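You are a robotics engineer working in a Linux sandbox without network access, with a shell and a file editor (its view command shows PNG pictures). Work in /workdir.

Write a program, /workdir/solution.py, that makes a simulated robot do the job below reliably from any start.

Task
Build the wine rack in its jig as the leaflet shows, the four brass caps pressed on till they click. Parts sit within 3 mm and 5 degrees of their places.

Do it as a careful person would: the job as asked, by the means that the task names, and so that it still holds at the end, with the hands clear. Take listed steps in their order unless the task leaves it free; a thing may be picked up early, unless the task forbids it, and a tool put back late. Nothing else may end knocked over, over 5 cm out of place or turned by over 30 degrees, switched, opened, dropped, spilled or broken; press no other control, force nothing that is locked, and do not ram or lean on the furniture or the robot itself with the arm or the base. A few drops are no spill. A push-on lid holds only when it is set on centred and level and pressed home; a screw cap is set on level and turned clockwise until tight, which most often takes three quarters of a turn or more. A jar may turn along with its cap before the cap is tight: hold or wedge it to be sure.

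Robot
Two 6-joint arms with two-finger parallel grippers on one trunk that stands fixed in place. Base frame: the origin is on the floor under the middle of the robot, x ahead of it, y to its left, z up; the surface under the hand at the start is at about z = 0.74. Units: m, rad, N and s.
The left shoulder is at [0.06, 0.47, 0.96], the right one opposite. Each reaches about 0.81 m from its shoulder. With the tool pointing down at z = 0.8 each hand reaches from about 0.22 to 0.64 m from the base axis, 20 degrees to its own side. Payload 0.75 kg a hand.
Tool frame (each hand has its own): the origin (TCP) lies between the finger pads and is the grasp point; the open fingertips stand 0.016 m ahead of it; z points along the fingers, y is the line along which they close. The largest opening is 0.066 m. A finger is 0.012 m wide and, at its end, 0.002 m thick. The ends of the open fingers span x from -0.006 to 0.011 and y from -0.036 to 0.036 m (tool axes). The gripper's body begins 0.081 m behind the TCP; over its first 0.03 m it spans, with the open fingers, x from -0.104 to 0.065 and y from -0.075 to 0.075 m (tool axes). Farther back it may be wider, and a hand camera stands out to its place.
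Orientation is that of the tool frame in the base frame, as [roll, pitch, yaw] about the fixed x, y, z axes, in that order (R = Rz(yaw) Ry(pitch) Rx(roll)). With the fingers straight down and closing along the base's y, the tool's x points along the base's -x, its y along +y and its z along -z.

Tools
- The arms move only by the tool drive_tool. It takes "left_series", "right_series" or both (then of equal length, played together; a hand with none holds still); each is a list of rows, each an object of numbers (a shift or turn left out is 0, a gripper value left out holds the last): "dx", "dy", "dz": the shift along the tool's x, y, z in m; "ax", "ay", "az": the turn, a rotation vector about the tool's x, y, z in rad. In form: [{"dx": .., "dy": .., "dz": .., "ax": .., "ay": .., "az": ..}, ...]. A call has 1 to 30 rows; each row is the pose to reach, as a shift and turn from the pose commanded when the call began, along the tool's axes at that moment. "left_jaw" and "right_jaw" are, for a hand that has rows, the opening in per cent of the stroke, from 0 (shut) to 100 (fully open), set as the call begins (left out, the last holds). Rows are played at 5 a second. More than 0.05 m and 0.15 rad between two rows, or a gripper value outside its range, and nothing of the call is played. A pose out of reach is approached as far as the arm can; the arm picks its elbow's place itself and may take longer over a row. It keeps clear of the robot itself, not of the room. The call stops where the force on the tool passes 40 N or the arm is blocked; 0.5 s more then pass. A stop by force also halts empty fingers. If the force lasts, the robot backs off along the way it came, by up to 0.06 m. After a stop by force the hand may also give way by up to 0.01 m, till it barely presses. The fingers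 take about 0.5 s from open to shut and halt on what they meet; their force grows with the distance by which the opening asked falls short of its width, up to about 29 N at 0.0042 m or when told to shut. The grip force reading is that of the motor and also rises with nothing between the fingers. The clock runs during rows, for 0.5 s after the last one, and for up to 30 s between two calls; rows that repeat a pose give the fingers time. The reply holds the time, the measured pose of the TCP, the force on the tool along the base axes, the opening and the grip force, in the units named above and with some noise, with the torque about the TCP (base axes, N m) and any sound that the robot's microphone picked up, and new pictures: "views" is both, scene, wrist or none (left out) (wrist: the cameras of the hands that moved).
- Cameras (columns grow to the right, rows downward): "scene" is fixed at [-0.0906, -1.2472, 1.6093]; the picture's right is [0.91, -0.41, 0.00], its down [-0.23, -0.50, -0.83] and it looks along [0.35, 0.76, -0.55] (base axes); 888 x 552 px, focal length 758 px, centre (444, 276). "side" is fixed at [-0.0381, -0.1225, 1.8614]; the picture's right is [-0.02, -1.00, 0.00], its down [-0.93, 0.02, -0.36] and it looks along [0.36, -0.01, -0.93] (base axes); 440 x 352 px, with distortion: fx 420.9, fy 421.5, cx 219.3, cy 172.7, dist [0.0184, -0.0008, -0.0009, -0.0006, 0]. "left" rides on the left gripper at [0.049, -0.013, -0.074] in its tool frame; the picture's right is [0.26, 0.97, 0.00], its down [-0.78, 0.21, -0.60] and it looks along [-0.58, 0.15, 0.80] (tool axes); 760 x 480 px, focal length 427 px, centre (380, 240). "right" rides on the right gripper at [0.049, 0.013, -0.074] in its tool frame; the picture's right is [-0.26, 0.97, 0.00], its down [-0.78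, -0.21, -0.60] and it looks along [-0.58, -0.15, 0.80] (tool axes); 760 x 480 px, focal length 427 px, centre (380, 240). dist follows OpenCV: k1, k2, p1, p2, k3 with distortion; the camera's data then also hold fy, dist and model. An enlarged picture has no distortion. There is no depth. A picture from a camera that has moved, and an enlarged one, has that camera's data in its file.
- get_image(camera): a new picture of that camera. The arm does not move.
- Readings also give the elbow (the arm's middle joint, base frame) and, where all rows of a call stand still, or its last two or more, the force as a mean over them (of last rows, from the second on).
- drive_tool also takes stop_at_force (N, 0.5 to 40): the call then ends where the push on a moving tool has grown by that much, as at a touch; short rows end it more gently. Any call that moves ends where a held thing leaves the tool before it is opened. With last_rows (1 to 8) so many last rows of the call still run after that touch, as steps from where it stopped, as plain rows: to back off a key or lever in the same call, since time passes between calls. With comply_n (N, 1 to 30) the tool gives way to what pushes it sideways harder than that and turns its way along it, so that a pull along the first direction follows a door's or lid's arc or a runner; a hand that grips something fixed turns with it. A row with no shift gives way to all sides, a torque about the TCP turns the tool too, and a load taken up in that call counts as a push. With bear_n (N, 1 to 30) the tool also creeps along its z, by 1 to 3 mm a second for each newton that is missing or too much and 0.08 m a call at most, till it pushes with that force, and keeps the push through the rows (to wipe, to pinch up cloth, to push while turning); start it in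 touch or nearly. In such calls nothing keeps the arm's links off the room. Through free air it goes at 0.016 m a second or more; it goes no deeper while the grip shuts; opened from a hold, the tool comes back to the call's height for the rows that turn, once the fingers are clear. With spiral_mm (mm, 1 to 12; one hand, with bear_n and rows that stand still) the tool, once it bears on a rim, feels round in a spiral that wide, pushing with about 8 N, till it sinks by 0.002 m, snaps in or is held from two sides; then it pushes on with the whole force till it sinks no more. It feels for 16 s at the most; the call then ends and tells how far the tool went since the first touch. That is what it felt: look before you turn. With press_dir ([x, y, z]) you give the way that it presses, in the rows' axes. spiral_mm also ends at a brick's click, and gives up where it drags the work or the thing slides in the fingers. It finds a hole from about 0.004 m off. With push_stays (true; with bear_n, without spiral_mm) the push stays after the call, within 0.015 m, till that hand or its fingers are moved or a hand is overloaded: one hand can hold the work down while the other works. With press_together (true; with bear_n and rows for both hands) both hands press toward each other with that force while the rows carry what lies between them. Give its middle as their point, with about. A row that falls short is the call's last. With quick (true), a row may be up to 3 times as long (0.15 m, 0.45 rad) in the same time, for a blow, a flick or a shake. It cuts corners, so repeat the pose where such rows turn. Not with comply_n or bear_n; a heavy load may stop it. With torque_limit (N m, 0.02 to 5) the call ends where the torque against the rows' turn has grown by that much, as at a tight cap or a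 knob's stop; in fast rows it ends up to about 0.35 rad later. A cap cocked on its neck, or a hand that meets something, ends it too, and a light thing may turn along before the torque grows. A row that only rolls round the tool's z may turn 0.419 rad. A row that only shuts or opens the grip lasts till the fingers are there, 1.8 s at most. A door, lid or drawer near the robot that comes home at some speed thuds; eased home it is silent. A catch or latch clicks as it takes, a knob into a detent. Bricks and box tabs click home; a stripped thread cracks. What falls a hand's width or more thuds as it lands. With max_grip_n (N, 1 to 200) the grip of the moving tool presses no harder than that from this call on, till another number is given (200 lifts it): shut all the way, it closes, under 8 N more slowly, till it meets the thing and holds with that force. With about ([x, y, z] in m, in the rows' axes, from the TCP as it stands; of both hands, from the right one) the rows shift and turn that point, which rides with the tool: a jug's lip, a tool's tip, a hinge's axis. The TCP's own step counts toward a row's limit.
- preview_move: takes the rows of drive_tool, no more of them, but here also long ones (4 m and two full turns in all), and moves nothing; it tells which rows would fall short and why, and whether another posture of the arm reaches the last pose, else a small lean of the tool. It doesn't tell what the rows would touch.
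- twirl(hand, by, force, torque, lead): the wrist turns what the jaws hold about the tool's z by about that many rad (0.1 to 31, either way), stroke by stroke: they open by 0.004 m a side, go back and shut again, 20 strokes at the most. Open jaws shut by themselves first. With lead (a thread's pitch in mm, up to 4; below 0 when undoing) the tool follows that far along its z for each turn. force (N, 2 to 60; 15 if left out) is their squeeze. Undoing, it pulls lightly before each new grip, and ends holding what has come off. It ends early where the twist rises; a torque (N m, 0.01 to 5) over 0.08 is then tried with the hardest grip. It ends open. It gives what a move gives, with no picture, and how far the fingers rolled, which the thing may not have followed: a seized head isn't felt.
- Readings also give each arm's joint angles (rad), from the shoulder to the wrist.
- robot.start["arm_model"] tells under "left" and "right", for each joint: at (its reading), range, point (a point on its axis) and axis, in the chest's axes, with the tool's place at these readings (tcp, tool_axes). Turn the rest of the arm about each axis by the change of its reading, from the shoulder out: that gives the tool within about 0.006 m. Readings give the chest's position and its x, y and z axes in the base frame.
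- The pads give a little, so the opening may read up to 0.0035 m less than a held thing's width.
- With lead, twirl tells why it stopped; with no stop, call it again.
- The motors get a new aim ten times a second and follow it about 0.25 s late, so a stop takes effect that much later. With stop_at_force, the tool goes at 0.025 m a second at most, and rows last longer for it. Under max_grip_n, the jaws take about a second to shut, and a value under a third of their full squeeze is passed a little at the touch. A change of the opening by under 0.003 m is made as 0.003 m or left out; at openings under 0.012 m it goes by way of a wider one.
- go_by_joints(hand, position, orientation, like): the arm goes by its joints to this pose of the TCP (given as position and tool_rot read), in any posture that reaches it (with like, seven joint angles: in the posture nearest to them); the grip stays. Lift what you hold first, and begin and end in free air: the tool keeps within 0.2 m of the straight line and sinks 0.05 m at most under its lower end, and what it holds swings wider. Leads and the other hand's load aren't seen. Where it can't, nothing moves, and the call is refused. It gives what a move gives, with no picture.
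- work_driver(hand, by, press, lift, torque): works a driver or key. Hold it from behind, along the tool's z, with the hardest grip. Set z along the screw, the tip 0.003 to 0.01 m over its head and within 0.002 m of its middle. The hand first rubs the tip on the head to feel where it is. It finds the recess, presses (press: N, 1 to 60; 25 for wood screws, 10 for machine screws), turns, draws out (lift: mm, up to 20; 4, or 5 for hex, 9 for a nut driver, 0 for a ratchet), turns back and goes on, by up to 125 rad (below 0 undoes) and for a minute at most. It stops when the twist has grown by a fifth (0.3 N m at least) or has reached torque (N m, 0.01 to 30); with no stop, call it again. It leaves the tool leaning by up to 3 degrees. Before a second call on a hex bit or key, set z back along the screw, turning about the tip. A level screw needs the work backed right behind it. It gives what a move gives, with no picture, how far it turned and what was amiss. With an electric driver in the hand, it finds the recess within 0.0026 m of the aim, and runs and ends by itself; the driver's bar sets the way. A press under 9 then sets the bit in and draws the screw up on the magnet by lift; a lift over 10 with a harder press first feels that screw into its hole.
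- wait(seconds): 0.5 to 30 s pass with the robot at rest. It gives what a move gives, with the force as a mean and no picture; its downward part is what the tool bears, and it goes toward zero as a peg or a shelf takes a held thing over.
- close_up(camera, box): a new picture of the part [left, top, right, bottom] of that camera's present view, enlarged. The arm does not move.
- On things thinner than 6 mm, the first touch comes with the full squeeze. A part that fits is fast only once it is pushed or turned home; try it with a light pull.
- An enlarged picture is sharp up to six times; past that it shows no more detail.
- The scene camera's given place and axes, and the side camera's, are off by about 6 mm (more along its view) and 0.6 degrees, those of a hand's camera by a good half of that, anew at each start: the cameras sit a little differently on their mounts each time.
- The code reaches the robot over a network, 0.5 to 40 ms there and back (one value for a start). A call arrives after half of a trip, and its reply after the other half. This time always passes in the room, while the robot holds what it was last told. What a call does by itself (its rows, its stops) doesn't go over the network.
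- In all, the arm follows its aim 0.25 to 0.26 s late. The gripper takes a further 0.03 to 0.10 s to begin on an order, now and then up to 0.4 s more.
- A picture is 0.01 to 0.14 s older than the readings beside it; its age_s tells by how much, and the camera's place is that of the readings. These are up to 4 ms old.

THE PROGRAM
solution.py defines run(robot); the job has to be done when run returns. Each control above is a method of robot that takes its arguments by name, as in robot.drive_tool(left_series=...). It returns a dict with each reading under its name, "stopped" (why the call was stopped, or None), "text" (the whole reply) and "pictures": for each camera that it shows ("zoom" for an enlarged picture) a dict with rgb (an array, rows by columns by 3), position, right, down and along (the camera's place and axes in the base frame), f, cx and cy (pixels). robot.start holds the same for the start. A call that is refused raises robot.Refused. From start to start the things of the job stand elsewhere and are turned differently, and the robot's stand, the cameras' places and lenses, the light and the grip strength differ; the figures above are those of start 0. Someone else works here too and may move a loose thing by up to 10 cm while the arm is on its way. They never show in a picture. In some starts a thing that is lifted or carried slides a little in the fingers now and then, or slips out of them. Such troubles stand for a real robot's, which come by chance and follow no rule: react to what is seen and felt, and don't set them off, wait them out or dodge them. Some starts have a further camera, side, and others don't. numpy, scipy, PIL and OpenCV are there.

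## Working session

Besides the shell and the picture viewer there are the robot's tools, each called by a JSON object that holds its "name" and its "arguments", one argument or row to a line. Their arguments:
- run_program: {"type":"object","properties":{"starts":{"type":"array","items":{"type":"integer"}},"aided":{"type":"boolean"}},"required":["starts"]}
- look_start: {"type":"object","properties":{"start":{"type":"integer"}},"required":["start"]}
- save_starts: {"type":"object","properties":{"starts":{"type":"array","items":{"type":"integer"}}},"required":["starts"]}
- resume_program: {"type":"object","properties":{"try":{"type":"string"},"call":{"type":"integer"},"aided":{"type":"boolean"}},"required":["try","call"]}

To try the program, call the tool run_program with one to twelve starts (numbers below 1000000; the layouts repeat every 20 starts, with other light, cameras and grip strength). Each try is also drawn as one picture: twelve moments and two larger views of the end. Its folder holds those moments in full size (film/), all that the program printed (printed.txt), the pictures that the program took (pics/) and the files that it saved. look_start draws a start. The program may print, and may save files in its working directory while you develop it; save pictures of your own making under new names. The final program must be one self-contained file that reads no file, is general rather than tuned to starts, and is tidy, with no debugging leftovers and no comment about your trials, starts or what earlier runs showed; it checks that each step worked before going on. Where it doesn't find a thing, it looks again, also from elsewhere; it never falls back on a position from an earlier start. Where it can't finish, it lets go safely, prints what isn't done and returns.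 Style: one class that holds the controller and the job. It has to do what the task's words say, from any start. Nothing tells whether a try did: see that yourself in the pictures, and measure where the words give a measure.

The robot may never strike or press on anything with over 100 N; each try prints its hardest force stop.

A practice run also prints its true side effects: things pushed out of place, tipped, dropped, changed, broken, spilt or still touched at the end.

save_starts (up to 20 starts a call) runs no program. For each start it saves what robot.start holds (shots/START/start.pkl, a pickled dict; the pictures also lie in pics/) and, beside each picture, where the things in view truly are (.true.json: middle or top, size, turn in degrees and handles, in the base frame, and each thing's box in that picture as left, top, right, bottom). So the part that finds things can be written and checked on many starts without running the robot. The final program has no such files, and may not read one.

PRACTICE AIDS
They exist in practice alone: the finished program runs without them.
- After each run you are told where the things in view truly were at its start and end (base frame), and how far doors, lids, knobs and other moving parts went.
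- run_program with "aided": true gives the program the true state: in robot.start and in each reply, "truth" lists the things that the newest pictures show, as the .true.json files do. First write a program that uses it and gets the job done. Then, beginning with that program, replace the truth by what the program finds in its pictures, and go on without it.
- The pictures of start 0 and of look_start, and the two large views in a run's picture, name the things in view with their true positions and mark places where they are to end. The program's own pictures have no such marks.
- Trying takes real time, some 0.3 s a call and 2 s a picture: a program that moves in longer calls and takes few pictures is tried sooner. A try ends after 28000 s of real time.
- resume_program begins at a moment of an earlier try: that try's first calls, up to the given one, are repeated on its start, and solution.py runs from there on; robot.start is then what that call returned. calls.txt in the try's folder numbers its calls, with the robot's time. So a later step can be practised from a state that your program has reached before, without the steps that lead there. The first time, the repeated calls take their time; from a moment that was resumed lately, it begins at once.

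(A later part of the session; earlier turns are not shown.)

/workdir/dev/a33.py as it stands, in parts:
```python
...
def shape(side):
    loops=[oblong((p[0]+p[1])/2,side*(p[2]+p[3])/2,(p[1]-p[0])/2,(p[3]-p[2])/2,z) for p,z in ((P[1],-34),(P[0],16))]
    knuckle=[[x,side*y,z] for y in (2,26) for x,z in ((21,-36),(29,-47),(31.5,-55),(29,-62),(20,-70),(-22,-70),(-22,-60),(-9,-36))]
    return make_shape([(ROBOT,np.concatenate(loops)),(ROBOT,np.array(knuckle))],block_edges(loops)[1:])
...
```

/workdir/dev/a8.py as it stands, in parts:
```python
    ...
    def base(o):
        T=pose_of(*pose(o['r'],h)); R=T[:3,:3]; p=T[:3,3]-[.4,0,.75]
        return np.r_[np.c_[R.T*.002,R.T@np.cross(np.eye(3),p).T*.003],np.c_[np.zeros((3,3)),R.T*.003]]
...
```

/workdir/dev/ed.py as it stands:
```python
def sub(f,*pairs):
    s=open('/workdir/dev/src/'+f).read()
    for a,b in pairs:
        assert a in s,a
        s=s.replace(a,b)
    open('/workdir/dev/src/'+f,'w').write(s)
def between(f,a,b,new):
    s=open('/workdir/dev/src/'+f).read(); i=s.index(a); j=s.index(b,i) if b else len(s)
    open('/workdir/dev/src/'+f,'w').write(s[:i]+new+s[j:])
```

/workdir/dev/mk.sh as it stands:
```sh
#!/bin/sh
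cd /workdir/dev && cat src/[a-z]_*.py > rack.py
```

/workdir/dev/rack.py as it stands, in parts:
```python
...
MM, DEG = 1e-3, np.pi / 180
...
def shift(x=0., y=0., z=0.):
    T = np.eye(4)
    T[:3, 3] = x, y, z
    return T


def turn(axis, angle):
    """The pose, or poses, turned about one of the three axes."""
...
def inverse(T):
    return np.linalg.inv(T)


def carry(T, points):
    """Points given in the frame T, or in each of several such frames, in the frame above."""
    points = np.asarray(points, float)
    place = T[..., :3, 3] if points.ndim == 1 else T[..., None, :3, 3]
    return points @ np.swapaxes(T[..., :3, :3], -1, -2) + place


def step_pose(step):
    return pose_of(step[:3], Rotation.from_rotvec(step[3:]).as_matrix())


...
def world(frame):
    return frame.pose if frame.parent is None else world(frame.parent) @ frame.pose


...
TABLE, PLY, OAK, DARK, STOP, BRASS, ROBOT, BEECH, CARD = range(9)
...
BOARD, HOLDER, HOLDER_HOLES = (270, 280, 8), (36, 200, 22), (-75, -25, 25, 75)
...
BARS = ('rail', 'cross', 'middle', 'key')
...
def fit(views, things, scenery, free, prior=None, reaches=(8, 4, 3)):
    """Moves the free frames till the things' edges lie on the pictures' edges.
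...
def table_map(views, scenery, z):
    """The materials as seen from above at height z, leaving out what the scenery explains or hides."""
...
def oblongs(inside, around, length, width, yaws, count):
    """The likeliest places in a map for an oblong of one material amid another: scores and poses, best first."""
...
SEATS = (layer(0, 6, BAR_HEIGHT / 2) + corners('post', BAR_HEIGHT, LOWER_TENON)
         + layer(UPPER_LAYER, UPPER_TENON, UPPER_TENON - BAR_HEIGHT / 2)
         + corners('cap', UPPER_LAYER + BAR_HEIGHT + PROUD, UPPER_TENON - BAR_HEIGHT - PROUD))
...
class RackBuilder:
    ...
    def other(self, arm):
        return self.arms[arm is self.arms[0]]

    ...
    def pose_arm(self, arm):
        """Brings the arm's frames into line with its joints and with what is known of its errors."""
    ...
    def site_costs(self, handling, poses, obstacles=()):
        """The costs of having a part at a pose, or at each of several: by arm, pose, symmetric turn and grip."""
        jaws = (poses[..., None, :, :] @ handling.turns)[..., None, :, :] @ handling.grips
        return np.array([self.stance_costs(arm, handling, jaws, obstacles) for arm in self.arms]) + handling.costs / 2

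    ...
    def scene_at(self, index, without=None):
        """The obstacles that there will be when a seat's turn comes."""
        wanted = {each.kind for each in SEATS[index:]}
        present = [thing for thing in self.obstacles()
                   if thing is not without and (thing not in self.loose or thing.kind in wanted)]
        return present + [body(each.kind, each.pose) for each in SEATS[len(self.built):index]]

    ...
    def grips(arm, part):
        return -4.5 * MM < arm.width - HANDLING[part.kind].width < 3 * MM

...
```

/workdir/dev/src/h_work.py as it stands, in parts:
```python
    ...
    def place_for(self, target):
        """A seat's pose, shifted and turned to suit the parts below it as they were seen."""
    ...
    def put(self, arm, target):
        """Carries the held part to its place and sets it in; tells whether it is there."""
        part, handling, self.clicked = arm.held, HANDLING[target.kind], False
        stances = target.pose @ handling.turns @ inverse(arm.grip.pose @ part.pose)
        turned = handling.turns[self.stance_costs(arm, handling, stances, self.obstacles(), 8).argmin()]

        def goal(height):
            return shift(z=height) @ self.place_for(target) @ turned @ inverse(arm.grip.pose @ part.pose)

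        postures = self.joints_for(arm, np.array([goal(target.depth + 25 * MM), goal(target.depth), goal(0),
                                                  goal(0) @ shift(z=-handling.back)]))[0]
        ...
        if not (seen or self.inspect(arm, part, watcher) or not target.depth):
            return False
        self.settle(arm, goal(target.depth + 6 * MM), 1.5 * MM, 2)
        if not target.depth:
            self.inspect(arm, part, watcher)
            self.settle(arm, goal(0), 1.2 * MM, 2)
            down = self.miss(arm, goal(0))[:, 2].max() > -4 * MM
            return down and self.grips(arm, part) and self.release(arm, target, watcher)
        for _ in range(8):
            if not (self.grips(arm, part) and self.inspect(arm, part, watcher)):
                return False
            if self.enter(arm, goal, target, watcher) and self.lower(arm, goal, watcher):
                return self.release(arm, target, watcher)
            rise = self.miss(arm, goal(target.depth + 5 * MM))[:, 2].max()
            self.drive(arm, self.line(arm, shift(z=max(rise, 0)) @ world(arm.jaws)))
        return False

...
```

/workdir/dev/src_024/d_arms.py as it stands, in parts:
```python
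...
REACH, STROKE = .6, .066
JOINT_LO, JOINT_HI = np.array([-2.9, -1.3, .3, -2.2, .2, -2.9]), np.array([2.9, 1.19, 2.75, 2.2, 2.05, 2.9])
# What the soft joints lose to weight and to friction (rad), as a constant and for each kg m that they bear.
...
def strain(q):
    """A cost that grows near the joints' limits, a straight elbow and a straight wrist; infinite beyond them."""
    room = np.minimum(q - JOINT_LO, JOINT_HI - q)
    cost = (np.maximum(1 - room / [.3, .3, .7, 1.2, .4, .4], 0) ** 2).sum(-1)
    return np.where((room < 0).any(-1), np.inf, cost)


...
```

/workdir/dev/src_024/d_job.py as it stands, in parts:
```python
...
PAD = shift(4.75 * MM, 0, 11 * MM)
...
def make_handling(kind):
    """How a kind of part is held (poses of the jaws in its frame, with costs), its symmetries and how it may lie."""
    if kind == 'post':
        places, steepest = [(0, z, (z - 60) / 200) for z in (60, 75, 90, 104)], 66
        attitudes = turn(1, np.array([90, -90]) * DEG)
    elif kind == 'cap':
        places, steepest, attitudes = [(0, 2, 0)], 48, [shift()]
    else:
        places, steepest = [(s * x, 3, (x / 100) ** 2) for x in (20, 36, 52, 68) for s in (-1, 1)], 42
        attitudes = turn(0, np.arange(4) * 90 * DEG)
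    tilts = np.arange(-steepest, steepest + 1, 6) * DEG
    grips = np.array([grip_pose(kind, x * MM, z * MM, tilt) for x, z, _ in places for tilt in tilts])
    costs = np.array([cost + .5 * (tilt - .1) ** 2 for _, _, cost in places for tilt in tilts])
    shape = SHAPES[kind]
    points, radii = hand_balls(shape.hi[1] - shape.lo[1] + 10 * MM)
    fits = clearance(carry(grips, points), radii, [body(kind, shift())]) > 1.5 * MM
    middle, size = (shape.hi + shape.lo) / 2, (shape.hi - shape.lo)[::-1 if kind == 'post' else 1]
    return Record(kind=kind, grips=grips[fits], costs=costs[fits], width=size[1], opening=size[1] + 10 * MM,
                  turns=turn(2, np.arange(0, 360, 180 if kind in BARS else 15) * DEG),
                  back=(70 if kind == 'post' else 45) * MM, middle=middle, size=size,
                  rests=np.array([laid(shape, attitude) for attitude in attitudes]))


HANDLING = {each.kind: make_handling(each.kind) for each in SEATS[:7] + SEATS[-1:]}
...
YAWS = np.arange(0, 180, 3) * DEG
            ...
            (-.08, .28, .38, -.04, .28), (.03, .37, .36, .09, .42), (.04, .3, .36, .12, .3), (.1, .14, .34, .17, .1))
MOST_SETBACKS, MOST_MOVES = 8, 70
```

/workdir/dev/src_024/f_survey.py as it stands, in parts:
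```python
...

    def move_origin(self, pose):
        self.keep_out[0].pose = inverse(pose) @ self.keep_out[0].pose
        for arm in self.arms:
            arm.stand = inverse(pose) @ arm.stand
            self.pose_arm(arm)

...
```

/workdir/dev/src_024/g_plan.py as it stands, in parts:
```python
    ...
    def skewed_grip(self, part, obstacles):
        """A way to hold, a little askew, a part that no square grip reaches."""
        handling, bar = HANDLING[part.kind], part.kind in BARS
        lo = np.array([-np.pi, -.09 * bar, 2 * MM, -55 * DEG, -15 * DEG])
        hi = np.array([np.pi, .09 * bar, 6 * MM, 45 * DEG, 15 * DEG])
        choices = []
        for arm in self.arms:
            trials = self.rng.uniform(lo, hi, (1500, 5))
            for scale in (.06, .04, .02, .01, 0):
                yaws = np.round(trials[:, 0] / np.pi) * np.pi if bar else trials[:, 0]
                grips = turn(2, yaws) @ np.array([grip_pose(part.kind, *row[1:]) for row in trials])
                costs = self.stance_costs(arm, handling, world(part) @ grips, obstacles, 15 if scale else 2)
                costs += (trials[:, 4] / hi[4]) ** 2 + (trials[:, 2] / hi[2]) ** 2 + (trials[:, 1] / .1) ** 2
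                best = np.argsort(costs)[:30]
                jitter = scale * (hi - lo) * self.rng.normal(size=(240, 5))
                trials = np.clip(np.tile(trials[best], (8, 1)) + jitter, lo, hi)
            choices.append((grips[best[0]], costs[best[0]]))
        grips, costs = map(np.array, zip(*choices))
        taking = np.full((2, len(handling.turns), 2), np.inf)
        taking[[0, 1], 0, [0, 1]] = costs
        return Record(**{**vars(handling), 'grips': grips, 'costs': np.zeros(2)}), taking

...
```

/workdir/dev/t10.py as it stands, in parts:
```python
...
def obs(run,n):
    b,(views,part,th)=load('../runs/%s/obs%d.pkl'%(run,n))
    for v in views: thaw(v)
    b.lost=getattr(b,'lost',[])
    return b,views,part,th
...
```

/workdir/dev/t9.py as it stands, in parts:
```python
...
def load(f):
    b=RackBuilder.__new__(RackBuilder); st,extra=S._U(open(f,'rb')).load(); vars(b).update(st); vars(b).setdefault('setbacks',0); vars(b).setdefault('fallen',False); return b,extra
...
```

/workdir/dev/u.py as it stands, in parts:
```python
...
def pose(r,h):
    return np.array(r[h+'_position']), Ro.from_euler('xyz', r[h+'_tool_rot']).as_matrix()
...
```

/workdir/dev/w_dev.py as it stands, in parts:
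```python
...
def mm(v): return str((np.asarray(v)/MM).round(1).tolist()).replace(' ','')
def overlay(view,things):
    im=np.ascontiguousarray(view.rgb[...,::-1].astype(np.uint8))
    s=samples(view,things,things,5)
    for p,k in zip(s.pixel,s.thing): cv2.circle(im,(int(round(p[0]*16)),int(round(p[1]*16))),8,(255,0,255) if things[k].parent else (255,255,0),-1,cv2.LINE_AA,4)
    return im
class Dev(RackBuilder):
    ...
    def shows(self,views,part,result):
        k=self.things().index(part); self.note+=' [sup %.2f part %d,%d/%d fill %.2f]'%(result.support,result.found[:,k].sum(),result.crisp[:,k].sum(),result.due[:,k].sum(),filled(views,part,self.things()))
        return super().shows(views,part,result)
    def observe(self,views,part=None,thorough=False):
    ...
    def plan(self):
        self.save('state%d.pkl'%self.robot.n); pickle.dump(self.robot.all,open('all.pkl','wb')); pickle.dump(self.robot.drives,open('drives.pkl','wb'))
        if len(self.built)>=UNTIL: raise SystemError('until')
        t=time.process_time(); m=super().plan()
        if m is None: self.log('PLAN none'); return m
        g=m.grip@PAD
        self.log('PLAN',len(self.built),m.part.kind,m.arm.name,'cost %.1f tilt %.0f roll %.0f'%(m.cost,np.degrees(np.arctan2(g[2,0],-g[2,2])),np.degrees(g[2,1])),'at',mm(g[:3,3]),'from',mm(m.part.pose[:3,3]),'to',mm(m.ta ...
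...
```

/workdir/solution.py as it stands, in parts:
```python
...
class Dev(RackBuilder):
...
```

View /workdir/dev/m1.png

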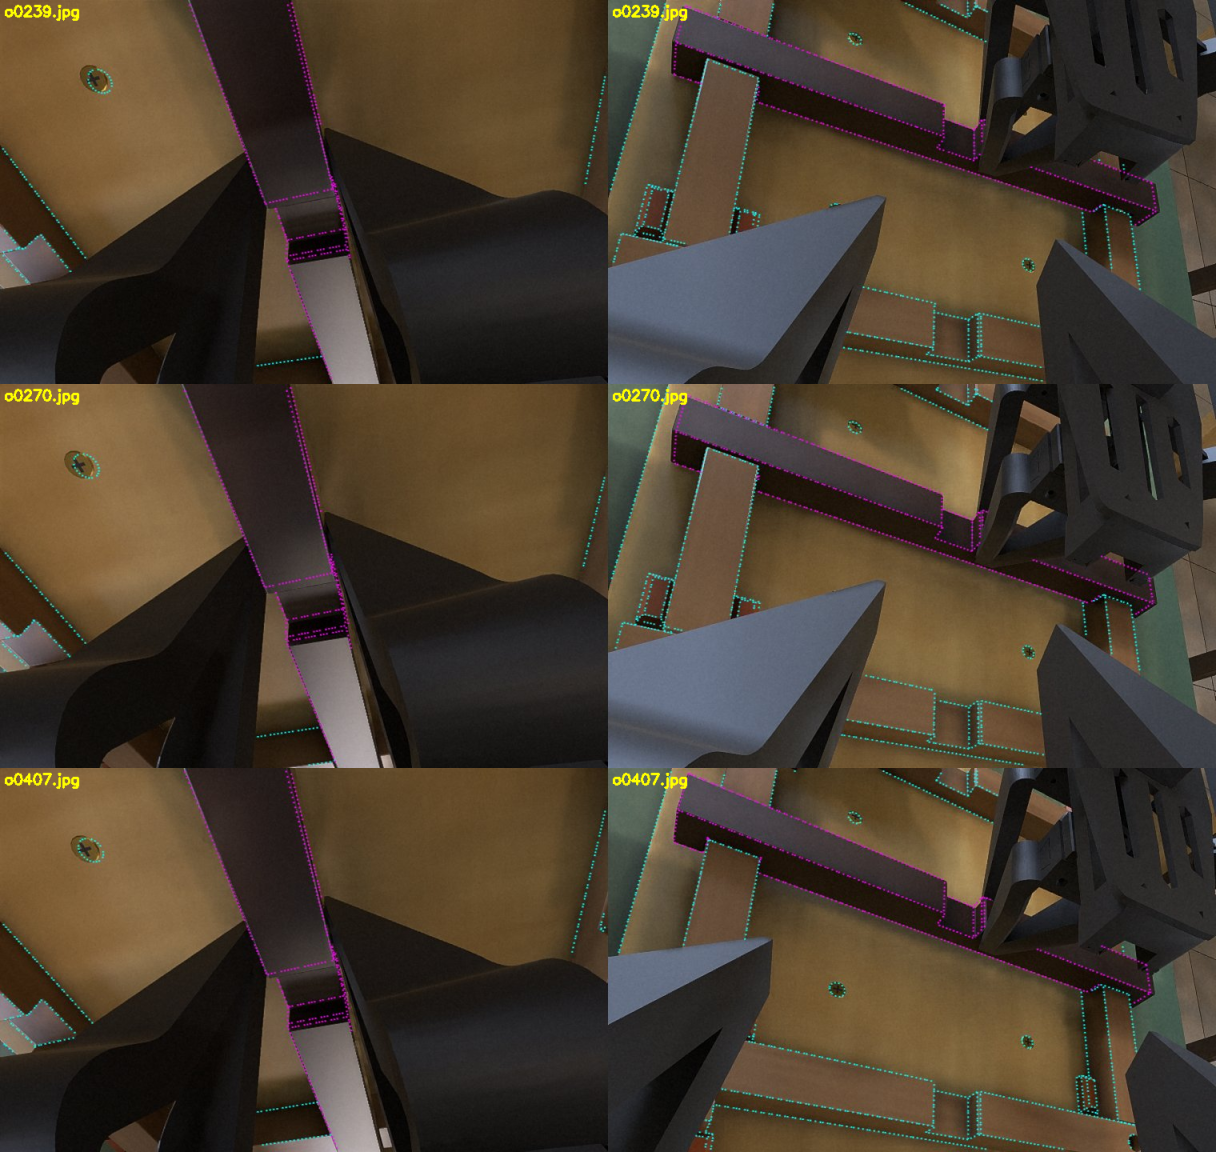

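```bash
cd /workdir/dev; cat t10.py | head -30; sed -n '/^def samples/,/^def filled/p' src/c_vision.py; cd ../runs; for d in 02[0-7]_start*; do [ -f $d/dbg.txt ] && awk -v d=$d '/PLAN/{if(n>1)print d,p,n; p=$4" "$5; n=0} /(enter|lower) False/{n++} END{if(n>1)print d,p,n}' $d/dbg.txt; done; cat 02[0-7]_start*/dbg.txt | grep -cE 'enter True';  cat 02[0-7]_start*/dbg.txt | grep -cE '(enter|lower) False'
```

```text
from t9 import *
def obs(run,n):
    b,(views,part,th)=load('../runs/%s/obs%d.pkl'%(run,n))
    for v in views: thaw(v)
    b.lost=getattr(b,'lost',[])
    return b,views,part,th
def thaw(v):
    v.rgb=cv2.imdecode(v.rgb,1).astype(np.float32); v.chance=materials(cv2.resize(v.rgb,None,fx=.5,fy=.5,interpolation=cv2.INTER_AREA),v.tint); return v
def raw(v,g=1): return np.clip(v.rgb[...,::-1]*g,0,255).astype(np.uint8)
def samples(view, things, scenery, gap=7):
    """The things' edge points that should show, with their normal in the picture and the materials beside them."""
    found = [outline(view, thing, gap) for thing in things]
    point, pixel, depth, run = [np.concatenate(column) for column in zip(*found)]
    thing = np.repeat(np.arange(len(things)), [len(row[0]) for row in found])
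    normal = np.c_[-run[:, 1], run[:, 0]]
    hit, material, owner = [a.reshape(3, -1) for a in
                            cast(view, np.r_[pixel, pixel - 2 * normal, pixel + 2 * normal], scenery)]
    own = owner[1:] == np.array([(scenery + view.blinds).index(each) for each in things])[thing]
    use = (hit[0] > depth - 1.1 * MM) & (own | (hit[1:] > depth - 3 * MM - 12 * depth / view.f)).all(0)
    return Record(point=point[use], pixel=pixel[use], normal=normal[use], thing=thing[use],
                  sides=material[1:, use].T)


def jacobian(view, seen, things, free):
    """How each sample's pixel moves with steps of the free frames: samples x 2 x parameters."""
    C, riding = world(view.camera), chain(view.camera)
    J = np.zeros((len(seen.point), 2, 6 * len(free)))
    for k in np.unique(seen.thing):
        use, carrying = seen.thing == k, chain(things[k])
        places = carry(world(things[k]), seen.point[use])
        p = carry(inverse(C), places)
        lens = view.f / p[:, 2, None, None] * (C[:3, :2].T - (p[:, :2] / p[:, 2:])[:, :, None] * C[:3, 2])
        for i, frame in enumerate(free):
            sign = (frame in carrying) - (frame in riding)
            if sign:
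                T = world(frame)
                local = sign * lens @ T[:3, :3]
                J[use, :, 6 * i:6 * i + 6] = np.dstack([local, np.cross(carry(inverse(T), places)[:, None], local)])
    return J


def find_edges(view, seen, reach):
    """The three likeliest edges of the picture along each sample's normal: offsets, scores and contrasts."""
    at = seen.pixel[:, None] + np.arange(-reach - 3, reach + 4)[:, None] * seen.normal[:, None]
    run = seen.normal[:, None, ::-1] * [1, -1]
    profile = np.mean([cv2.remap(view.rgb, (at + k * run).astype(np.float32), None, cv2.INTER_LINEAR,
                                 borderMode=cv2.BORDER_REPLICATE) for k in range(-2, 3)], 0)
    tones, rows, n = tone(profile), np.arange(len(profile)), 2 * reach + 1
    strength = np.linalg.norm((tones[:, 3:-1] - tones[:, 1:-3]) * [1, 2, 1], axis=2)
    peak = (strength[:, 1:-1] >= strength[:, :-2]) & (strength[:, 1:-1] > strength[:, 2:])
    chance = materials((profile[:, 1:] + profile[:, :-1]) / 2, view.tint)
    a, b = chance[rows, :, seen.sides[:, 0]], chance[rows, :, seen.sides[:, 1]]
    suits = np.where(seen.sides[:, :1] == seen.sides[:, 1:], .5 * np.minimum(a[:, :n], a[:, 5:]),
                     .9 * np.clip(a[:, :n] - a[:, 5:] + b[:, 5:] - b[:, :n], 0, 1))
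    contrast = peak * np.clip((strength[:, 1:-1] - .03) / .15, 0, 1)
    score = contrast * (.1 + suits)
    best, rows = np.argsort(-score, 1)[:, :3], rows[:, None]
    slope = ((profile[:, 3:-1] - profile[:, 1:-3]) ** 2).sum(2)
    before, on, after = [slope[rows, best + k] for k in range(3)]
    return best - reach + 1.3 * (after - before) / (before + on + after + 1e-6), score[rows, best], contrast[rows, best]


def search(view, things, scenery, free, rng, count=1500):
    """Moves the free frames to where the things' outlines best part the picture's materials."""
    seen = samples(view, things, scenery, 9)
    use = rng.permutation(np.flatnonzero(seen.sides[:, 0] != seen.sides[:, 1]))[:350]
    if len(use) < 10:
        return
    root = np.linalg.cholesky(block_diag(*[frame.cov for frame in free]))
    J = (jacobian(view, seen, things, free)[use] @ root).reshape(-1, len(root)).astype(np.float32)
    metric = J.T @ J / len(use)
    steps = rng.normal(size=(count, len(root)))
    for scale in np.geomspace(max(np.sqrt(np.trace(metric)) / 4, 3), 2.5, 5):
        chance = np.pad(cv2.GaussianBlur(view.chance, (0, 0), scale / 3), ((1, 1), (1, 1), (0, 0)))
        height, width, depth = chance.shape
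        at = (seen.pixel[use] + (steps.astype(np.float32) @ J.T).reshape(len(steps), -1, 2)) / 2 + 1.25
        score = -.004 * (steps ** 2).sum(1)
        for side in (-1, 1):
            cell = np.clip(at + side * scale / 2 * seen.normal[use], 0, [width - 1, height - 1]).astype(int)
            k = (cell[..., 1] * width + cell[..., 0]) * depth
            score += side * (chance.take(k + seen.sides[use, 1]) - chance.take(k + seen.sides[use, 0])).mean(1) / 2
        order = np.argsort(-score)
        jitter = np.linalg.cholesky(np.linalg.inv(metric / (.45 * scale) ** 2 + 3 * np.eye(len(root))))
        parents = order[(rng.random(count // 2) ** 2 * count / 25).astype(int)]
        steps = np.r_[steps[order[:1]], steps[parents] + rng.normal(size=(count // 2, len(root))) @ jitter.T]
    for frame, step in zip(free, (root @ steps[0]).reshape(-1, 6)):
        frame.pose = frame.pose @ step_pose(step)


def fit(views, things, scenery, free, prior=None, reaches=(8, 4, 3)):
    """Moves the free frames till the things' edges lie on the pictures' edges.

    Gives the frames' covariances and, by view and thing, how many edge points should show, how many do,
    and how many lie on a crisp edge of whatever colours.
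    """
    prior = [frame.pose for frame in free] if prior is None else prior
    known = information = block_diag(*[np.linalg.inv(frame.cov) for frame in free])
    due = found = crisp = np.zeros((len(views), len(things)))
    for reach in reaches:
        rows = []
        for k, view in enumerate(views):
            seen = samples(view, things, scenery)
            if len(seen.point):
                rows.append((np.einsum('ij,ijk->ik', seen.normal, jacobian(view, seen, things, free)),
                             *find_edges(view, seen, reach), seen.thing + k * len(things)))
        if not rows:
            break
        J, offset, score, contrast, tally = [np.concatenate(column) for column in zip(*rows)]
        moved = np.concatenate([pose_step(inverse(pose) @ frame.pose) for pose, frame in zip(prior, free)])
        step = np.zeros(len(moved))
        for width in np.geomspace(.7 * reach, max(.8, reach / 5), 8):
            weight = score * np.exp(-.5 * ((offset - (J @ step)[:, None]) / width) ** 2)
            weight /= weight.sum(1, keepdims=True) + .2
            variance = max(width, 1.3) ** 2
            information = (J.T * weight.sum(1) / variance) @ J + known
            step = np.linalg.solve(information, J.T @ (weight * offset).sum(1) / variance - known @ moved)
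        for frame, own in zip(free, step.reshape(-1, 6)):
            frame.pose = frame.pose @ step_pose(own)
        hits = (contrast * (np.abs(offset - (J @ step)[:, None]) < 1.3)).max(1)
        due, found, crisp = [np.bincount(tally, w, due.size).reshape(due.shape) for w in (None, weight.sum(1), hits)]
    cov = np.linalg.inv(information)
    return Record(due=due, found=found, crisp=crisp, support=found.sum() / max(due.sum(), 1),
                  cov={frame: cov[6 * i:6 * i + 6, 6 * i:6 * i + 6] for i, frame in enumerate(free)})


def align_along(view, bar, scenery):
    """Slides a lying bar along itself to where its ends and notches show best."""
    start, tries = bar.pose, []
    for x in np.arange(-17, 18) * 6 * MM:
        bar.pose = start @ shift(x)
        result = fit([view], [bar], scenery, [bar], reaches=(9, 4))
        tries.append((result.crisp.sum() - result.due.sum() / 2, bar.pose) if x else
                     (result.crisp.sum() - result.due.sum() / 2 + 8, start))
    bar.pose = max(tries, key=lambda row: row[0])[1]


def pixel_grid(view, gap):
    x, y = np.meshgrid(*[np.arange(n // gap) * gap + (gap - 1) / 2 for n in view.size])
    return np.c_[x.ravel(), y.ravel()], x.shape


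def colours_at(views, thing, scenery):
    """For points of a thing that should show in the views, the probability that they have its colour."""
    chances = [np.zeros(1)]
    for view in views:
        pixel, depth = project(view, carry(world(thing), thing.shape.filling))
        pixel = pixel[(depth > .02) & (pixel > 0).all(1) & (pixel < view.size - 2).all(1)]
        _, material, owner = cast(view, pixel, scenery)
        shows = owner == scenery.index(thing)
        column, row = (pixel[shows] / 2).astype(int).T
        chances.append(view.chance[row, column, material[shows]])
    return np.concatenate(chances)


def filled(views, thing, scenery):
020_start21 4 middle 4
020_start25 14 middle 2
020_start32 2 cross 2
020_start33 1 rail 2
020_start33 5 key 24
020_start33 5 key 13
020_start33 5 key 8
020_start35 14 middle 7
021_start23 12 cross 2
021_start33 17 cap 8
021_start33 18 cap 8
021_start33 18 cap 8
021_start33 18 cap 8
021_start33 18 cap 8
021_start33 18 cap 8
021_start33 18 cap 8
021_start33 18 cap 8
021_start33 18 cap 8
021_start33 18 cap 8
021_start34 5 key 4
021_start38 2 cross 3
024_start33 4 middle 2
024_start43 10 rail 2
024_start44 0 rail 2
024_start46 4 middle 2
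027_start56 0 rail 8
027_start60 4 middle 8
027_start60 4 middle 3
027_start61 3 cross 2
941
212
```

```bash
cd /workdir/dev; cat > t26.py <<'E'
from t10 import *
ims=[]
for n in (233,236,401):
    b,views,part,th=obs('027_start60',n)
    things=b.things(); hands=[v.arm.hand for v in views]
    moves={t:t.parent or t for t in things if t not in b.fixtures}
    free=hands+list(moves.values()); before=[f.pose for f in free]; prior=[b.seats.get(f,f).pose for f in free]
    print(n,'sd hand',np.sqrt(np.diag(hands[0].cov)).round(4)*[1e3,1e3,1e3,57,57,57])
    def ends(): return mm(carry(world(part),part.shape.marks)[[0,-1]])
    print('  start',ends())
    r=fit(views,things,things,free,prior,(14,8,5,3)); print('  plain',r.found.sum(1).round(),ends(),[mm(world(p)[:3,3]) for p in b.built])
    ims.append(S.overlay(views[0],things))
    rng=np.random.default_rng(0); res=[]
    for k in range(14):
        for f,p in zip(free,before): f.pose=p
        hands[0].pose=before[0]@step_pose(rng.normal(size=6)*[.0015,.0015,.001,.01,.01,.015])
        r=fit(views,things,things,free,prior,(8,5,3)); res.append((r.found.sum().round(1),r.found[0].sum().round(1),r.found[0,0].round(1),ends(),S.overlay(views[0],things)))
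    res.sort(key=lambda x:-x[0])
    for x in res[:3]: print('  ',x[:4])
    ims.append(res[0][4])
cv2.imwrite('m1.png',np.vstack([np.hstack(ims[i:i+2]) for i in (0,4)]))
E
python3 t26.py
```

```text
233 sd hand [0.4    0.4    0.4    0.1083 0.1083 0.1026]
  start [[-104.8,-0.8,40.5],[103.2,-0.5,40.3]]
  plain [240. 445.] [[-106.7,0.2,44.3],[101.3,-0.7,41.0]] ['[104.3,0.0,9.1]', '[-104.1,-0.4,9.0]', '[0.3,104.0,9.1]', '[0.0,-104.9,8.7]']
   (np.float64(698.1), np.float64(263.0), np.float64(11.0), '[[-105.4,-1.3,42.3],[102.6,-0.6,41.1]]')
   (np.float64(691.3), np.float64(246.3), np.float64(12.4), '[[-106.6,-0.3,43.7],[101.4,-0.5,41.2]]')
   (np.float64(688.5), np.float64(248.8), np.float64(13.0), '[[-106.7,-0.0,43.9],[101.3,-0.7,41.1]]')
236 sd hand [0.3    0.3    0.3    0.0798 0.0912 0.0855]
  start [[-104.0,-0.3,23.7],[104.0,-0.6,22.6]]
  plain [184. 411.] [[-104.1,-0.2,23.7],[103.9,-1.1,22.0]] ['[104.4,0.5,9.0]', '[-104.0,0.1,8.9]', '[0.5,104.4,9.2]', '[-0.2,-105.3,8.8]']
   (np.float64(599.5), np.float64(188.3), np.float64(4.5), '[[-104.0,-0.3,23.6],[104.0,-0.9,22.2]]')
   (np.float64(598.9), np.float64(188.3), np.float64(4.5), '[[-104.1,-0.2,23.7],[103.9,-1.0,22.1]]')
   (np.float64(597.7), np.float64(188.6), np.float64(4.8), '[[-104.0,-0.4,23.6],[104.0,-0.9,22.2]]')
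401 sd hand [0.4    0.4    0.4    0.1026 0.1026 0.1026]
  start [[-104.8,-1.7,41.5],[103.2,-0.8,41.2]]
  plain [260. 536.] [[-107.3,-1.6,43.2],[100.7,-0.8,40.8]] ['[103.4,-0.6,9.1]', '[-104.4,0.4,9.0]', '[-0.4,104.5,8.9]', '[-0.9,-105.4,8.6]']
   (np.float64(791.6), np.float64(252.3), np.float64(12.2), '[[-106.7,-1.7,43.0],[101.3,-0.6,41.2]]')
   (np.float64(791.0), np.float64(252.9), np.float64(12.4), '[[-106.9,-1.7,43.1],[101.1,-0.7,41.1]]')
   (np.float64(789.6), np.float64(254.3), np.float64(13.2), '[[-106.3,-1.6,43.0],[101.7,-0.8,40.9]]')
```

View /workdir/dev/m1.png

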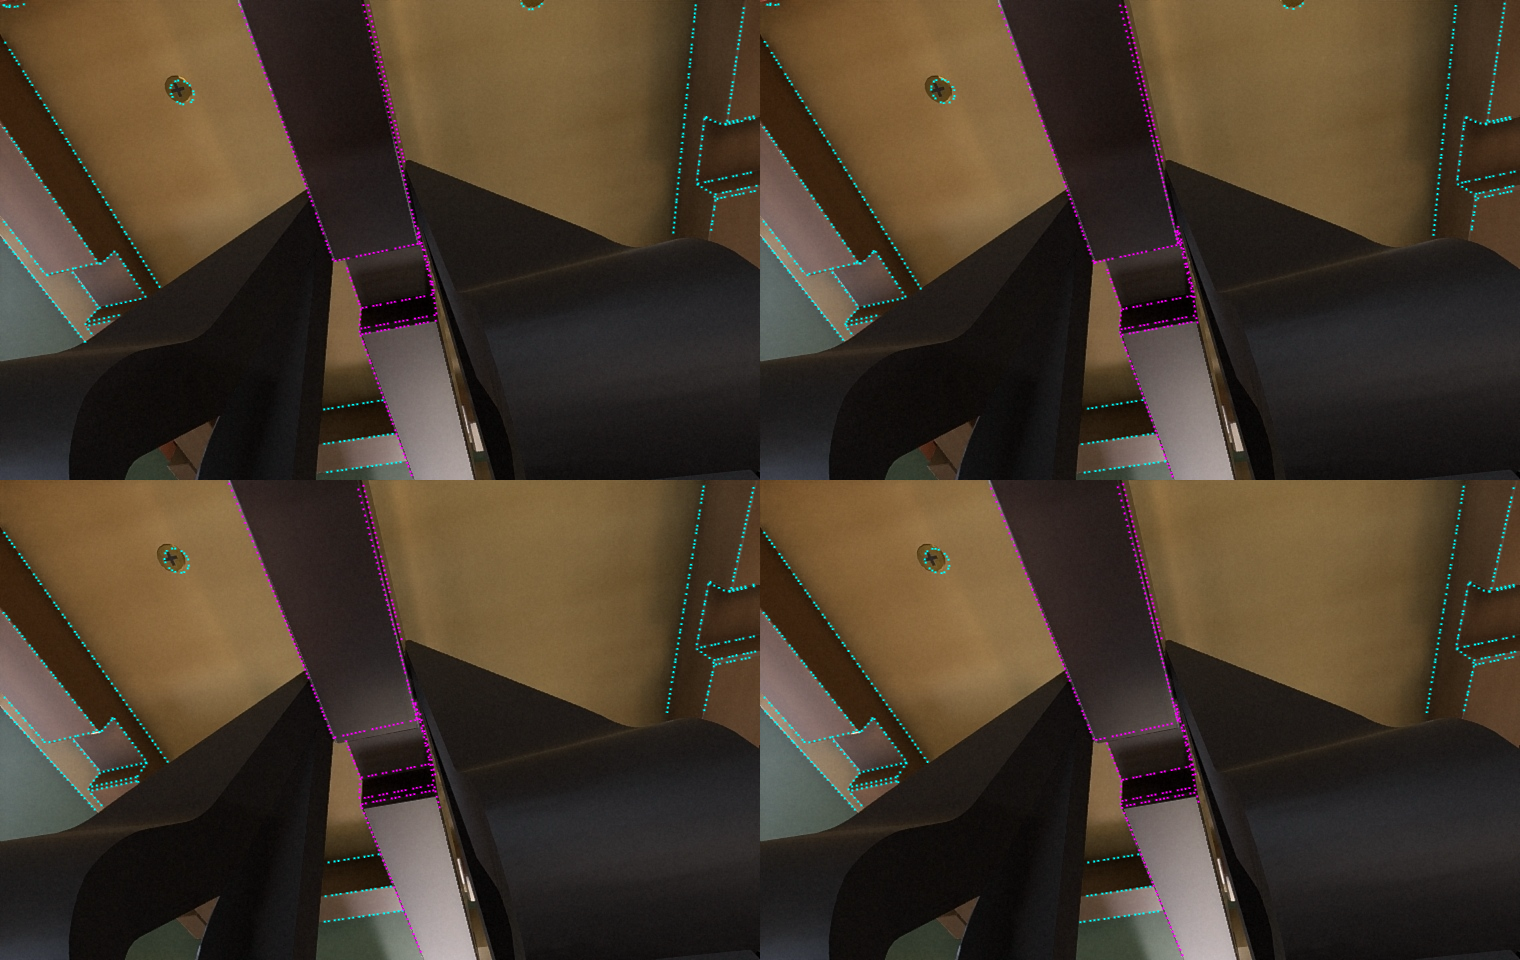

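```bash
cd /workdir/dev; cp -r src src_027; cat ed.py | head -30; python3 - <<'E'
from ed import *
sub('d_job.py',
("""        places, steepest = [(s * x, 3, (x / 100) ** 2) for x in (20, 36, 52, 68) for s in (-1, 1)], 42
        attitudes = turn(0, np.arange(4) * 90 * DEG)
""","""        places = [(s * x, z, (x / 100) ** 2 + (z - 3) / 10) for s in (-1, 1)
                  for x, z in ((20, 3), (34, 3), (48, 3), (60, 3), (74, 8))]
        steepest, attitudes = 48, turn(0, np.arange(4) * 90 * DEG)
"""),
("MOST_SETBACKS, MOST_MOVES", """# Where about its seat a part is tried, one attempt after the other.
PROBES = np.array([(0, 0), (0, 0), (1, 1), (-1, -1), (1, -1), (-1, 1), (0, 2), (0, -2), (2, 0), (-2, 0)]) * MM
MOST_SETBACKS, MOST_MOVES"""))
sub('d_arms.py',
("np.array([2.9, 1.19, 2.75","np.array([2.9, 1.215, 2.75"),
("    cost = (np.maximum(1 - room / [.3, .3, .7, 1.2, .4, .4], 0) ** 2).sum(-1)\n",
 "    cost = (np.maximum(1 - room / [.3, .33, .7, 1.2, .4, .4], 0) ** 2 + 3 * np.maximum(1 - room / .025, 0)).sum(-1)\n"))
sub('g_plan.py',
("""        lo = np.array([-np.pi, -.09 * bar, 2 * MM, -55 * DEG, -15 * DEG])
        hi = np.array([np.pi, .09 * bar, 6 * MM, 45 * DEG, 15 * DEG])
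""","""        hi = np.array([np.pi, .09 if bar else 3 * MM, 6 * MM, 48 * DEG, 15 * DEG])
        lo = np.array([-np.pi, -hi[1], 2 * MM, -60 * DEG, -15 * DEG])
"""),
("costs += (trials[:, 4] / hi[4]) ** 2 + (trials[:, 2] / hi[2]) ** 2 + (trials[:, 1] / .1) ** 2",
 "costs += ((trials / hi)[:, [1, 2, 4]] ** 2).sum(1)"))
sub('h_work.py',
("part, handling, self.clicked = arm.held, HANDLING[target.kind], False",
 "part, handling, probe, self.clicked = arm.held, HANDLING[target.kind], PROBES[0], False"),
("return shift(z=height) @ self.place_for(target)","return shift(*probe, height) @ self.place_for(target)"),
("        for _ in range(8):\n            if not (self.grips","        for probe in PROBES:\n            if not (self.grips"))
between('f_survey.py',"            for view in views:\n                chance = table_map","    def move_origin",
'''            if any(map(self.anchor, views)):
                return [self.observe([view]) for view in views]
        raise RuntimeError('the jig is not to be seen')

    def anchor(self, view):
        """Moves the origin to where a view shows the jig; tells whether it shows."""
        arm, chance = view.arm, table_map([view], [], 0)
        for _, guess in oblongs(chance[..., PLY], chance[..., TABLE], *BOARD[:2], YAWS[:30] - 45 * DEG, 1):
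            self.move_origin(guess)
            expected, errors, cov, self.fixtures = arm.hand.pose, arm.errors.copy(), arm.cov.copy(), [self.jig]
            if self.observe([view]):
                jig, arm.errors, arm.cov = expected @ inverse(arm.hand.pose), errors, cov
                self.move_origin(shift(*jig[:2, 3]) @ turn(2, np.arctan2(*jig[1::-1, 0])))
                return True
            self.move_origin(inverse(guess))
            self.fixtures = []
        return False

''')
E
sed -n 1,40p src/f_survey.py; ./use.sh w_dev.py; python3 - <<'E'
from t9 import *
print({k:len(h.grips) for k,h in HANDLING.items()})
for f in ('027_start56/state76','027_start50/state73','027_start54/state54','027_start51/state68','027_start51/state91','027_start55/state94'):
    try: b,_=load('../runs/%s.pkl'%f)
    except Exception as e: print(f,e); continue
    t=time.process_time(); m=b.plan(); g=m.grip
    print(f,m.part.kind,m.arm.name,round(m.cost,2),mm((g@PAD)[:3,3]),round(np.degrees(np.arccos(-g[2,2]))),mm(m.part.pose[:3,3]),mm(m.target.pose[:3,3]),round(time.process_time()-t,1))
E
```

```text
def sub(f,*pairs):
    s=open('/workdir/dev/src/'+f).read()
    for a,b in pairs:
        assert a in s,a
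        s=s.replace(a,b)
    open('/workdir/dev/src/'+f,'w').write(s)
def between(f,a,b,new):
    s=open('/workdir/dev/src/'+f).read(); i=s.index(a); j=s.index(b,i) if b else len(s)
    open('/workdir/dev/src/'+f,'w').write(s[:i]+new+s[j:])
    # ------------------------------------------------------------ finding things

    def find_jig(self):
        """Finds the jig, makes it the world's origin and locates both hands by it."""
        for x, y in ((-.1, .17), (-.02, .13), (-.14, .26)):
            views = [self.look_from(arm, np.array([x, side * y, .42]), np.array([x + .1, side * .06, 0]))
                     for arm, side in zip(self.arms, (1, -1))]
            views = [view for view in views if view]
            for view in views:
                self.locate_jaws(view)
            if any(map(self.anchor, views)):
                return [self.observe([view]) for view in views]
        raise RuntimeError('the jig is not to be seen')

    def anchor(self, view):
        """Moves the origin to where a view shows the jig; tells whether it shows."""
        arm, chance = view.arm, table_map([view], [], 0)
        for _, guess in oblongs(chance[..., PLY], chance[..., TABLE], *BOARD[:2], YAWS[:30] - 45 * DEG, 1):
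            self.move_origin(guess)
            expected, errors, cov, self.fixtures = arm.hand.pose, arm.errors.copy(), arm.cov.copy(), [self.jig]
            if self.observe([view]):
                jig, arm.errors, arm.cov = expected @ inverse(arm.hand.pose), errors, cov
                self.move_origin(shift(*jig[:2, 3]) @ turn(2, np.arctan2(*jig[1::-1, 0])))
                return True
            self.move_origin(inverse(guess))
            self.fixtures = []
        return False

    def move_origin(self, pose):
        self.keep_out[0].pose = inverse(pose) @ self.keep_out[0].pose
        for arm in self.arms:
            arm.stand = inverse(pose) @ arm.stand
            self.pose_arm(arm)

    def look_round(self, arm, stations):
        """Views of the table from the stations (eye x, y, z and target x, y) that the arm gets to."""
        views = []
        for station in stations:
            view = self.look_from(arm, np.array(station[:3]), np.r_[station[3:], 0])
            if view:
{'rail': 147, 'cross': 147, 'middle': 147, 'key': 147, 'post': 88, 'cap': 17}
027_start56/state76 rail right 1.98 [-60.0,0.0,1.1] 42 [-78.3,-384.1,0.9] [104.0,0.0,9.0] 4.8
027_start50/state73 rail right 1.68 [60.0,-0.0,1.1] 42 [-73.0,-295.0,0.8] [104.0,0.0,9.0] 8.7
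027_start54/state54 rail right 1.62 [-48.0,0.0,1.1] 42 [-67.6,-321.2,0.9] [104.0,0.0,9.0] 7.8
027_start51/state68 cap right 1.9 [0.0,0.0,8.8] 30 [152.9,-15.9,-8.0] [104.0,-172.0,-8.0] 4.1
027_start51/state91 cap right 5.53 [-1.8,-1.1,14.9] 53 [226.9,-14.9,-8.0] [-88.0,-172.0,-8.0] 8.6
027_start55/state94 cap right 3.05 [0.0,0.0,11.4] 45 [209.4,-35.3,-8.0] [-112.0,188.0,-8.0] 5.7
```

```bash
cd /workdir/dev; cat > t27.py <<'E'
from t9 import *
b,_=load('../runs/027_start56/state76.pkl')
rng=np.random.default_rng(1)
e0=[a.errors.copy() for a in b.arms]
b.loose=[p for p in b.loose if p.kind=='post']
for k in range(14):
    for a,e in zip(b.arms,e0):
        a.errors=e.copy(); a.errors[1:6]=rng.normal(size=5)*np.array([.7,.7,2,2.5,2.5])*DEG; a.errors[6:9]+=rng.normal(size=3)*[.005,.003,.002]; a.errors[12:15]=rng.normal(size=3)*.002; a.jaws.pose=shift(*rng.normal(size=3)*.002); b.pose_arm(a)
    out=[]
    for i in (0,8,9,10,18,19):
        h=HANDLING[SEATS[i].kind]; c=b.site_costs(h,SEATS[i].pose,b.scene_at(i)); a,t,g=np.unravel_index(c.argmin(),c.shape); G=h.grips[g]
        out.append('%d:%s %.2f (%3.0f,%2.0f)'%(i,'lr'[a],c.min(),(G@PAD)[0 if h.kind in BARS else 2,3]*1e3,np.degrees(np.arccos(-G[2,2]))))
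    print(np.degrees(b.arms[1].errors[1:3]).round(1),mm(b.arms[1].base.pose[:1,3]),'  '.join(out))
E
python3 t27.py
```

```text
[-0.3  0.4] [-407.1] 0:r 1.44 ( 74,42)  8:r 0.07 ( 50,36)  9:l 0.05 ( 49,18)  10:l 0.30 ( 34,48)  18:r 0.05 (  9,30)  19:l 0.03 (  9,24)
[-0.1 -0.7] [-408.4] 0:r 1.38 ( 74,42)  8:r 0.07 ( 50,24)  9:l 0.04 ( 49,18)  10:l 0.23 ( 34,48)  18:r 0.05 (  9,30)  19:l 0.03 (  9,24)
[ 0.9 -0.2] [-401.3] 0:r 1.14 (-48,48)  8:r 0.07 ( 50,24)  9:l 0.05 ( 49,18)  10:l 0.26 ( 34,48)  18:r 0.05 (  9,30)  19:l 0.03 (  9,24)
[-1.   0.2] [-402.7] 0:r 1.22 (-48,48)  8:r 0.07 ( 50,24)  9:l 0.05 ( 49,18)  10:l 0.33 ( 48,48)  18:r 0.05 (  9,30)  19:l 0.04 (  9,30)
[-0.9  0.4] [-403.1] 0:r 1.44 ( 74,42)  8:r 0.07 ( 50,24)  9:l 0.06 ( 65,24)  10:l 0.32 ( 48,48)  18:r 0.06 (  9,30)  19:l 0.03 (  9,24)
[-0.3  1.1] [-406.0] 0:r 1.15 ( 48,42)  8:r 0.07 ( 50,24)  9:l 0.06 ( 49,18)  10:l 0.32 ( 48,48)  18:r 0.04 (  9,30)  19:l 0.04 (  9,30)
[-0.7  2. ] [-405.1] 0:r 1.42 ( 74,42)  8:r 0.07 ( 50,36)  9:l 0.05 ( 49,18)  10:l 0.28 ( 34,48)  18:r 0.06 (  9,30)  19:l 0.03 (  9,24)
[ 0.4 -0.5] [-411.6] 0:r 1.50 ( 74,42)  8:r 0.07 ( 50,36)  9:l 0.04 ( 49,18)  10:l 0.23 ( 34,48)  18:r 0.05 (  9,30)  19:l 0.03 (  9,24)
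[-0.5 -0.8] [-414.1] 0:r 1.51 ( 74,42)  8:r 0.07 ( 50,24)  9:l 0.06 ( 49,18)  10:l 0.30 ( 48,48)  18:r 0.05 (  9,30)  19:l 0.03 (  9,24)
[ 0. -0.] [-403.8] 0:r 1.41 (-74,42)  8:r 0.07 ( 50,24)  9:l 0.05 ( 49,18)  10:l 0.37 ( 48,48)  18:r 0.05 (  9,30)  19:l 0.03 (  9,24)
[0.1 0.2] [-407.3] 0:r 1.33 ( 74,42)  8:r 0.07 ( 50,36)  9:l 0.05 ( 49,18)  10:l 0.31 ( 48,48)  18:r 0.04 (  9,30)  19:l 0.03 (  9,24)
[-0.6 -0.3] [-406.7] 0:r 1.37 ( 74,42)  8:r 0.07 ( 50,24)  9:l 0.06 ( 65,24)  10:l 0.38 ( 48,48)  18:r 0.05 (  9,30)  19:l 0.03 (  9,24)
[-0.  -1.2] [-407.6] 0:r 1.32 ( 74,42)  8:r 0.07 ( 50,36)  9:l 0.05 ( 49,18)  10:l 0.30 ( 34,48)  18:r 0.04 (  9,30)  19:l 0.03 (  9,24)
[-0.5  0.4] [-400.7] 0:r 1.09 ( 48,42)  8:r 0.07 ( 50,24)  9:l 0.05 ( 49,18)  10:r 0.37 ( 48,48)  18:r 0.05 (  9,30)  19:l 0.04 (  9,30)
```

```bash
cd /workdir/dev; tail -32 w_dev.py | cut -c1-200; cat use.sh
```

```text
        f=links(arm.q); self.log('  levers',rises(f,carry(f[6],tip)).round(2).tolist())
        super().push(arm,goal,tip); del self.pushing
    def play(self,*a,**k):
        r=super().play(*a,**k)
        if hasattr(self,'pushing'): self.pushing(r)
        return r
    def press(self,arm,cap):
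        ok=super().press(arm,cap); self.log(' press',ok); return ok
    def lose(self,part):
        self.log(' LOSE',part.kind,mm(world(part)[:3,3])); return super().lose(part)
    def survey(self,views,guesses=()):
        if self.built or self.loose: self.save('views%d.pkl'%self.robot.n,[Record(**{**vars(v),'chance':None,'rgb':cv2.imencode('.jpg',v.rgb.astype(np.uint8),[1,97])[1]}) for v in views])
        super().survey(views,guesses); self.log('survey',[k for k in HANDLING if self.lacking(k)],[(g.kind,mm(g.pose[:3,3])) for g in self.lost])
    def let_go(self,arm): self.log(' LETGO'); super().let_go(arm)
    def set_aside(self,arm): self.log(' ASIDE'); super().set_aside(arm)
    def build(self):
        try: super().build()
        except Exception: self.log('EXC',traceback.format_exc()[-1200:]); raise
    def __init__(self,robot):
        self.f=open('dbg.txt','w'); r=Counter(robot,self.log)
        if RESUME:
            vars(self).update(_U(open(RESUME,'rb')).load()[0]); self.robot=r; r.n=self.calls; vars(self).setdefault('fallen',True)
        else:
            self.robot=r; super().__init__(r)
    def go(self):
        try: self.build() if RESUME else self.run()
        except Exception: self.log(traceback.format_exc()[-1200:])
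        pickle.dump(self.robot.all,open('all.pkl','wb')); pickle.dump(self.robot.drives,open('drives.pkl','wb')); self.log('END built',len(self.built),'cpu %.0f'%time.process_time()); print('built',le
RESUME=None
KEEP=True
UNTIL=99
def run(robot): Dev(robot).go()
#!/bin/sh
cd /workdir/dev && ./mk.sh && cat rack.py $1 > ../solution.py
```

```bash
cd /workdir/dev; cat >> ../solution.py <<'E'
_plan=Dev.plan
_c={k:HANDLING[k].costs.copy() for k in BARS}
def _forced(self):
    for k in BARS: HANDLING[k].costs=_c[k]-1.5*(np.abs((HANDLING[k].grips@PAD)[:,0,3])>.07)*(len(self.built) in (0,2,5,10,14))
    return _plan(self)
Dev.plan=_forced
E
```

```text
(no output)
```

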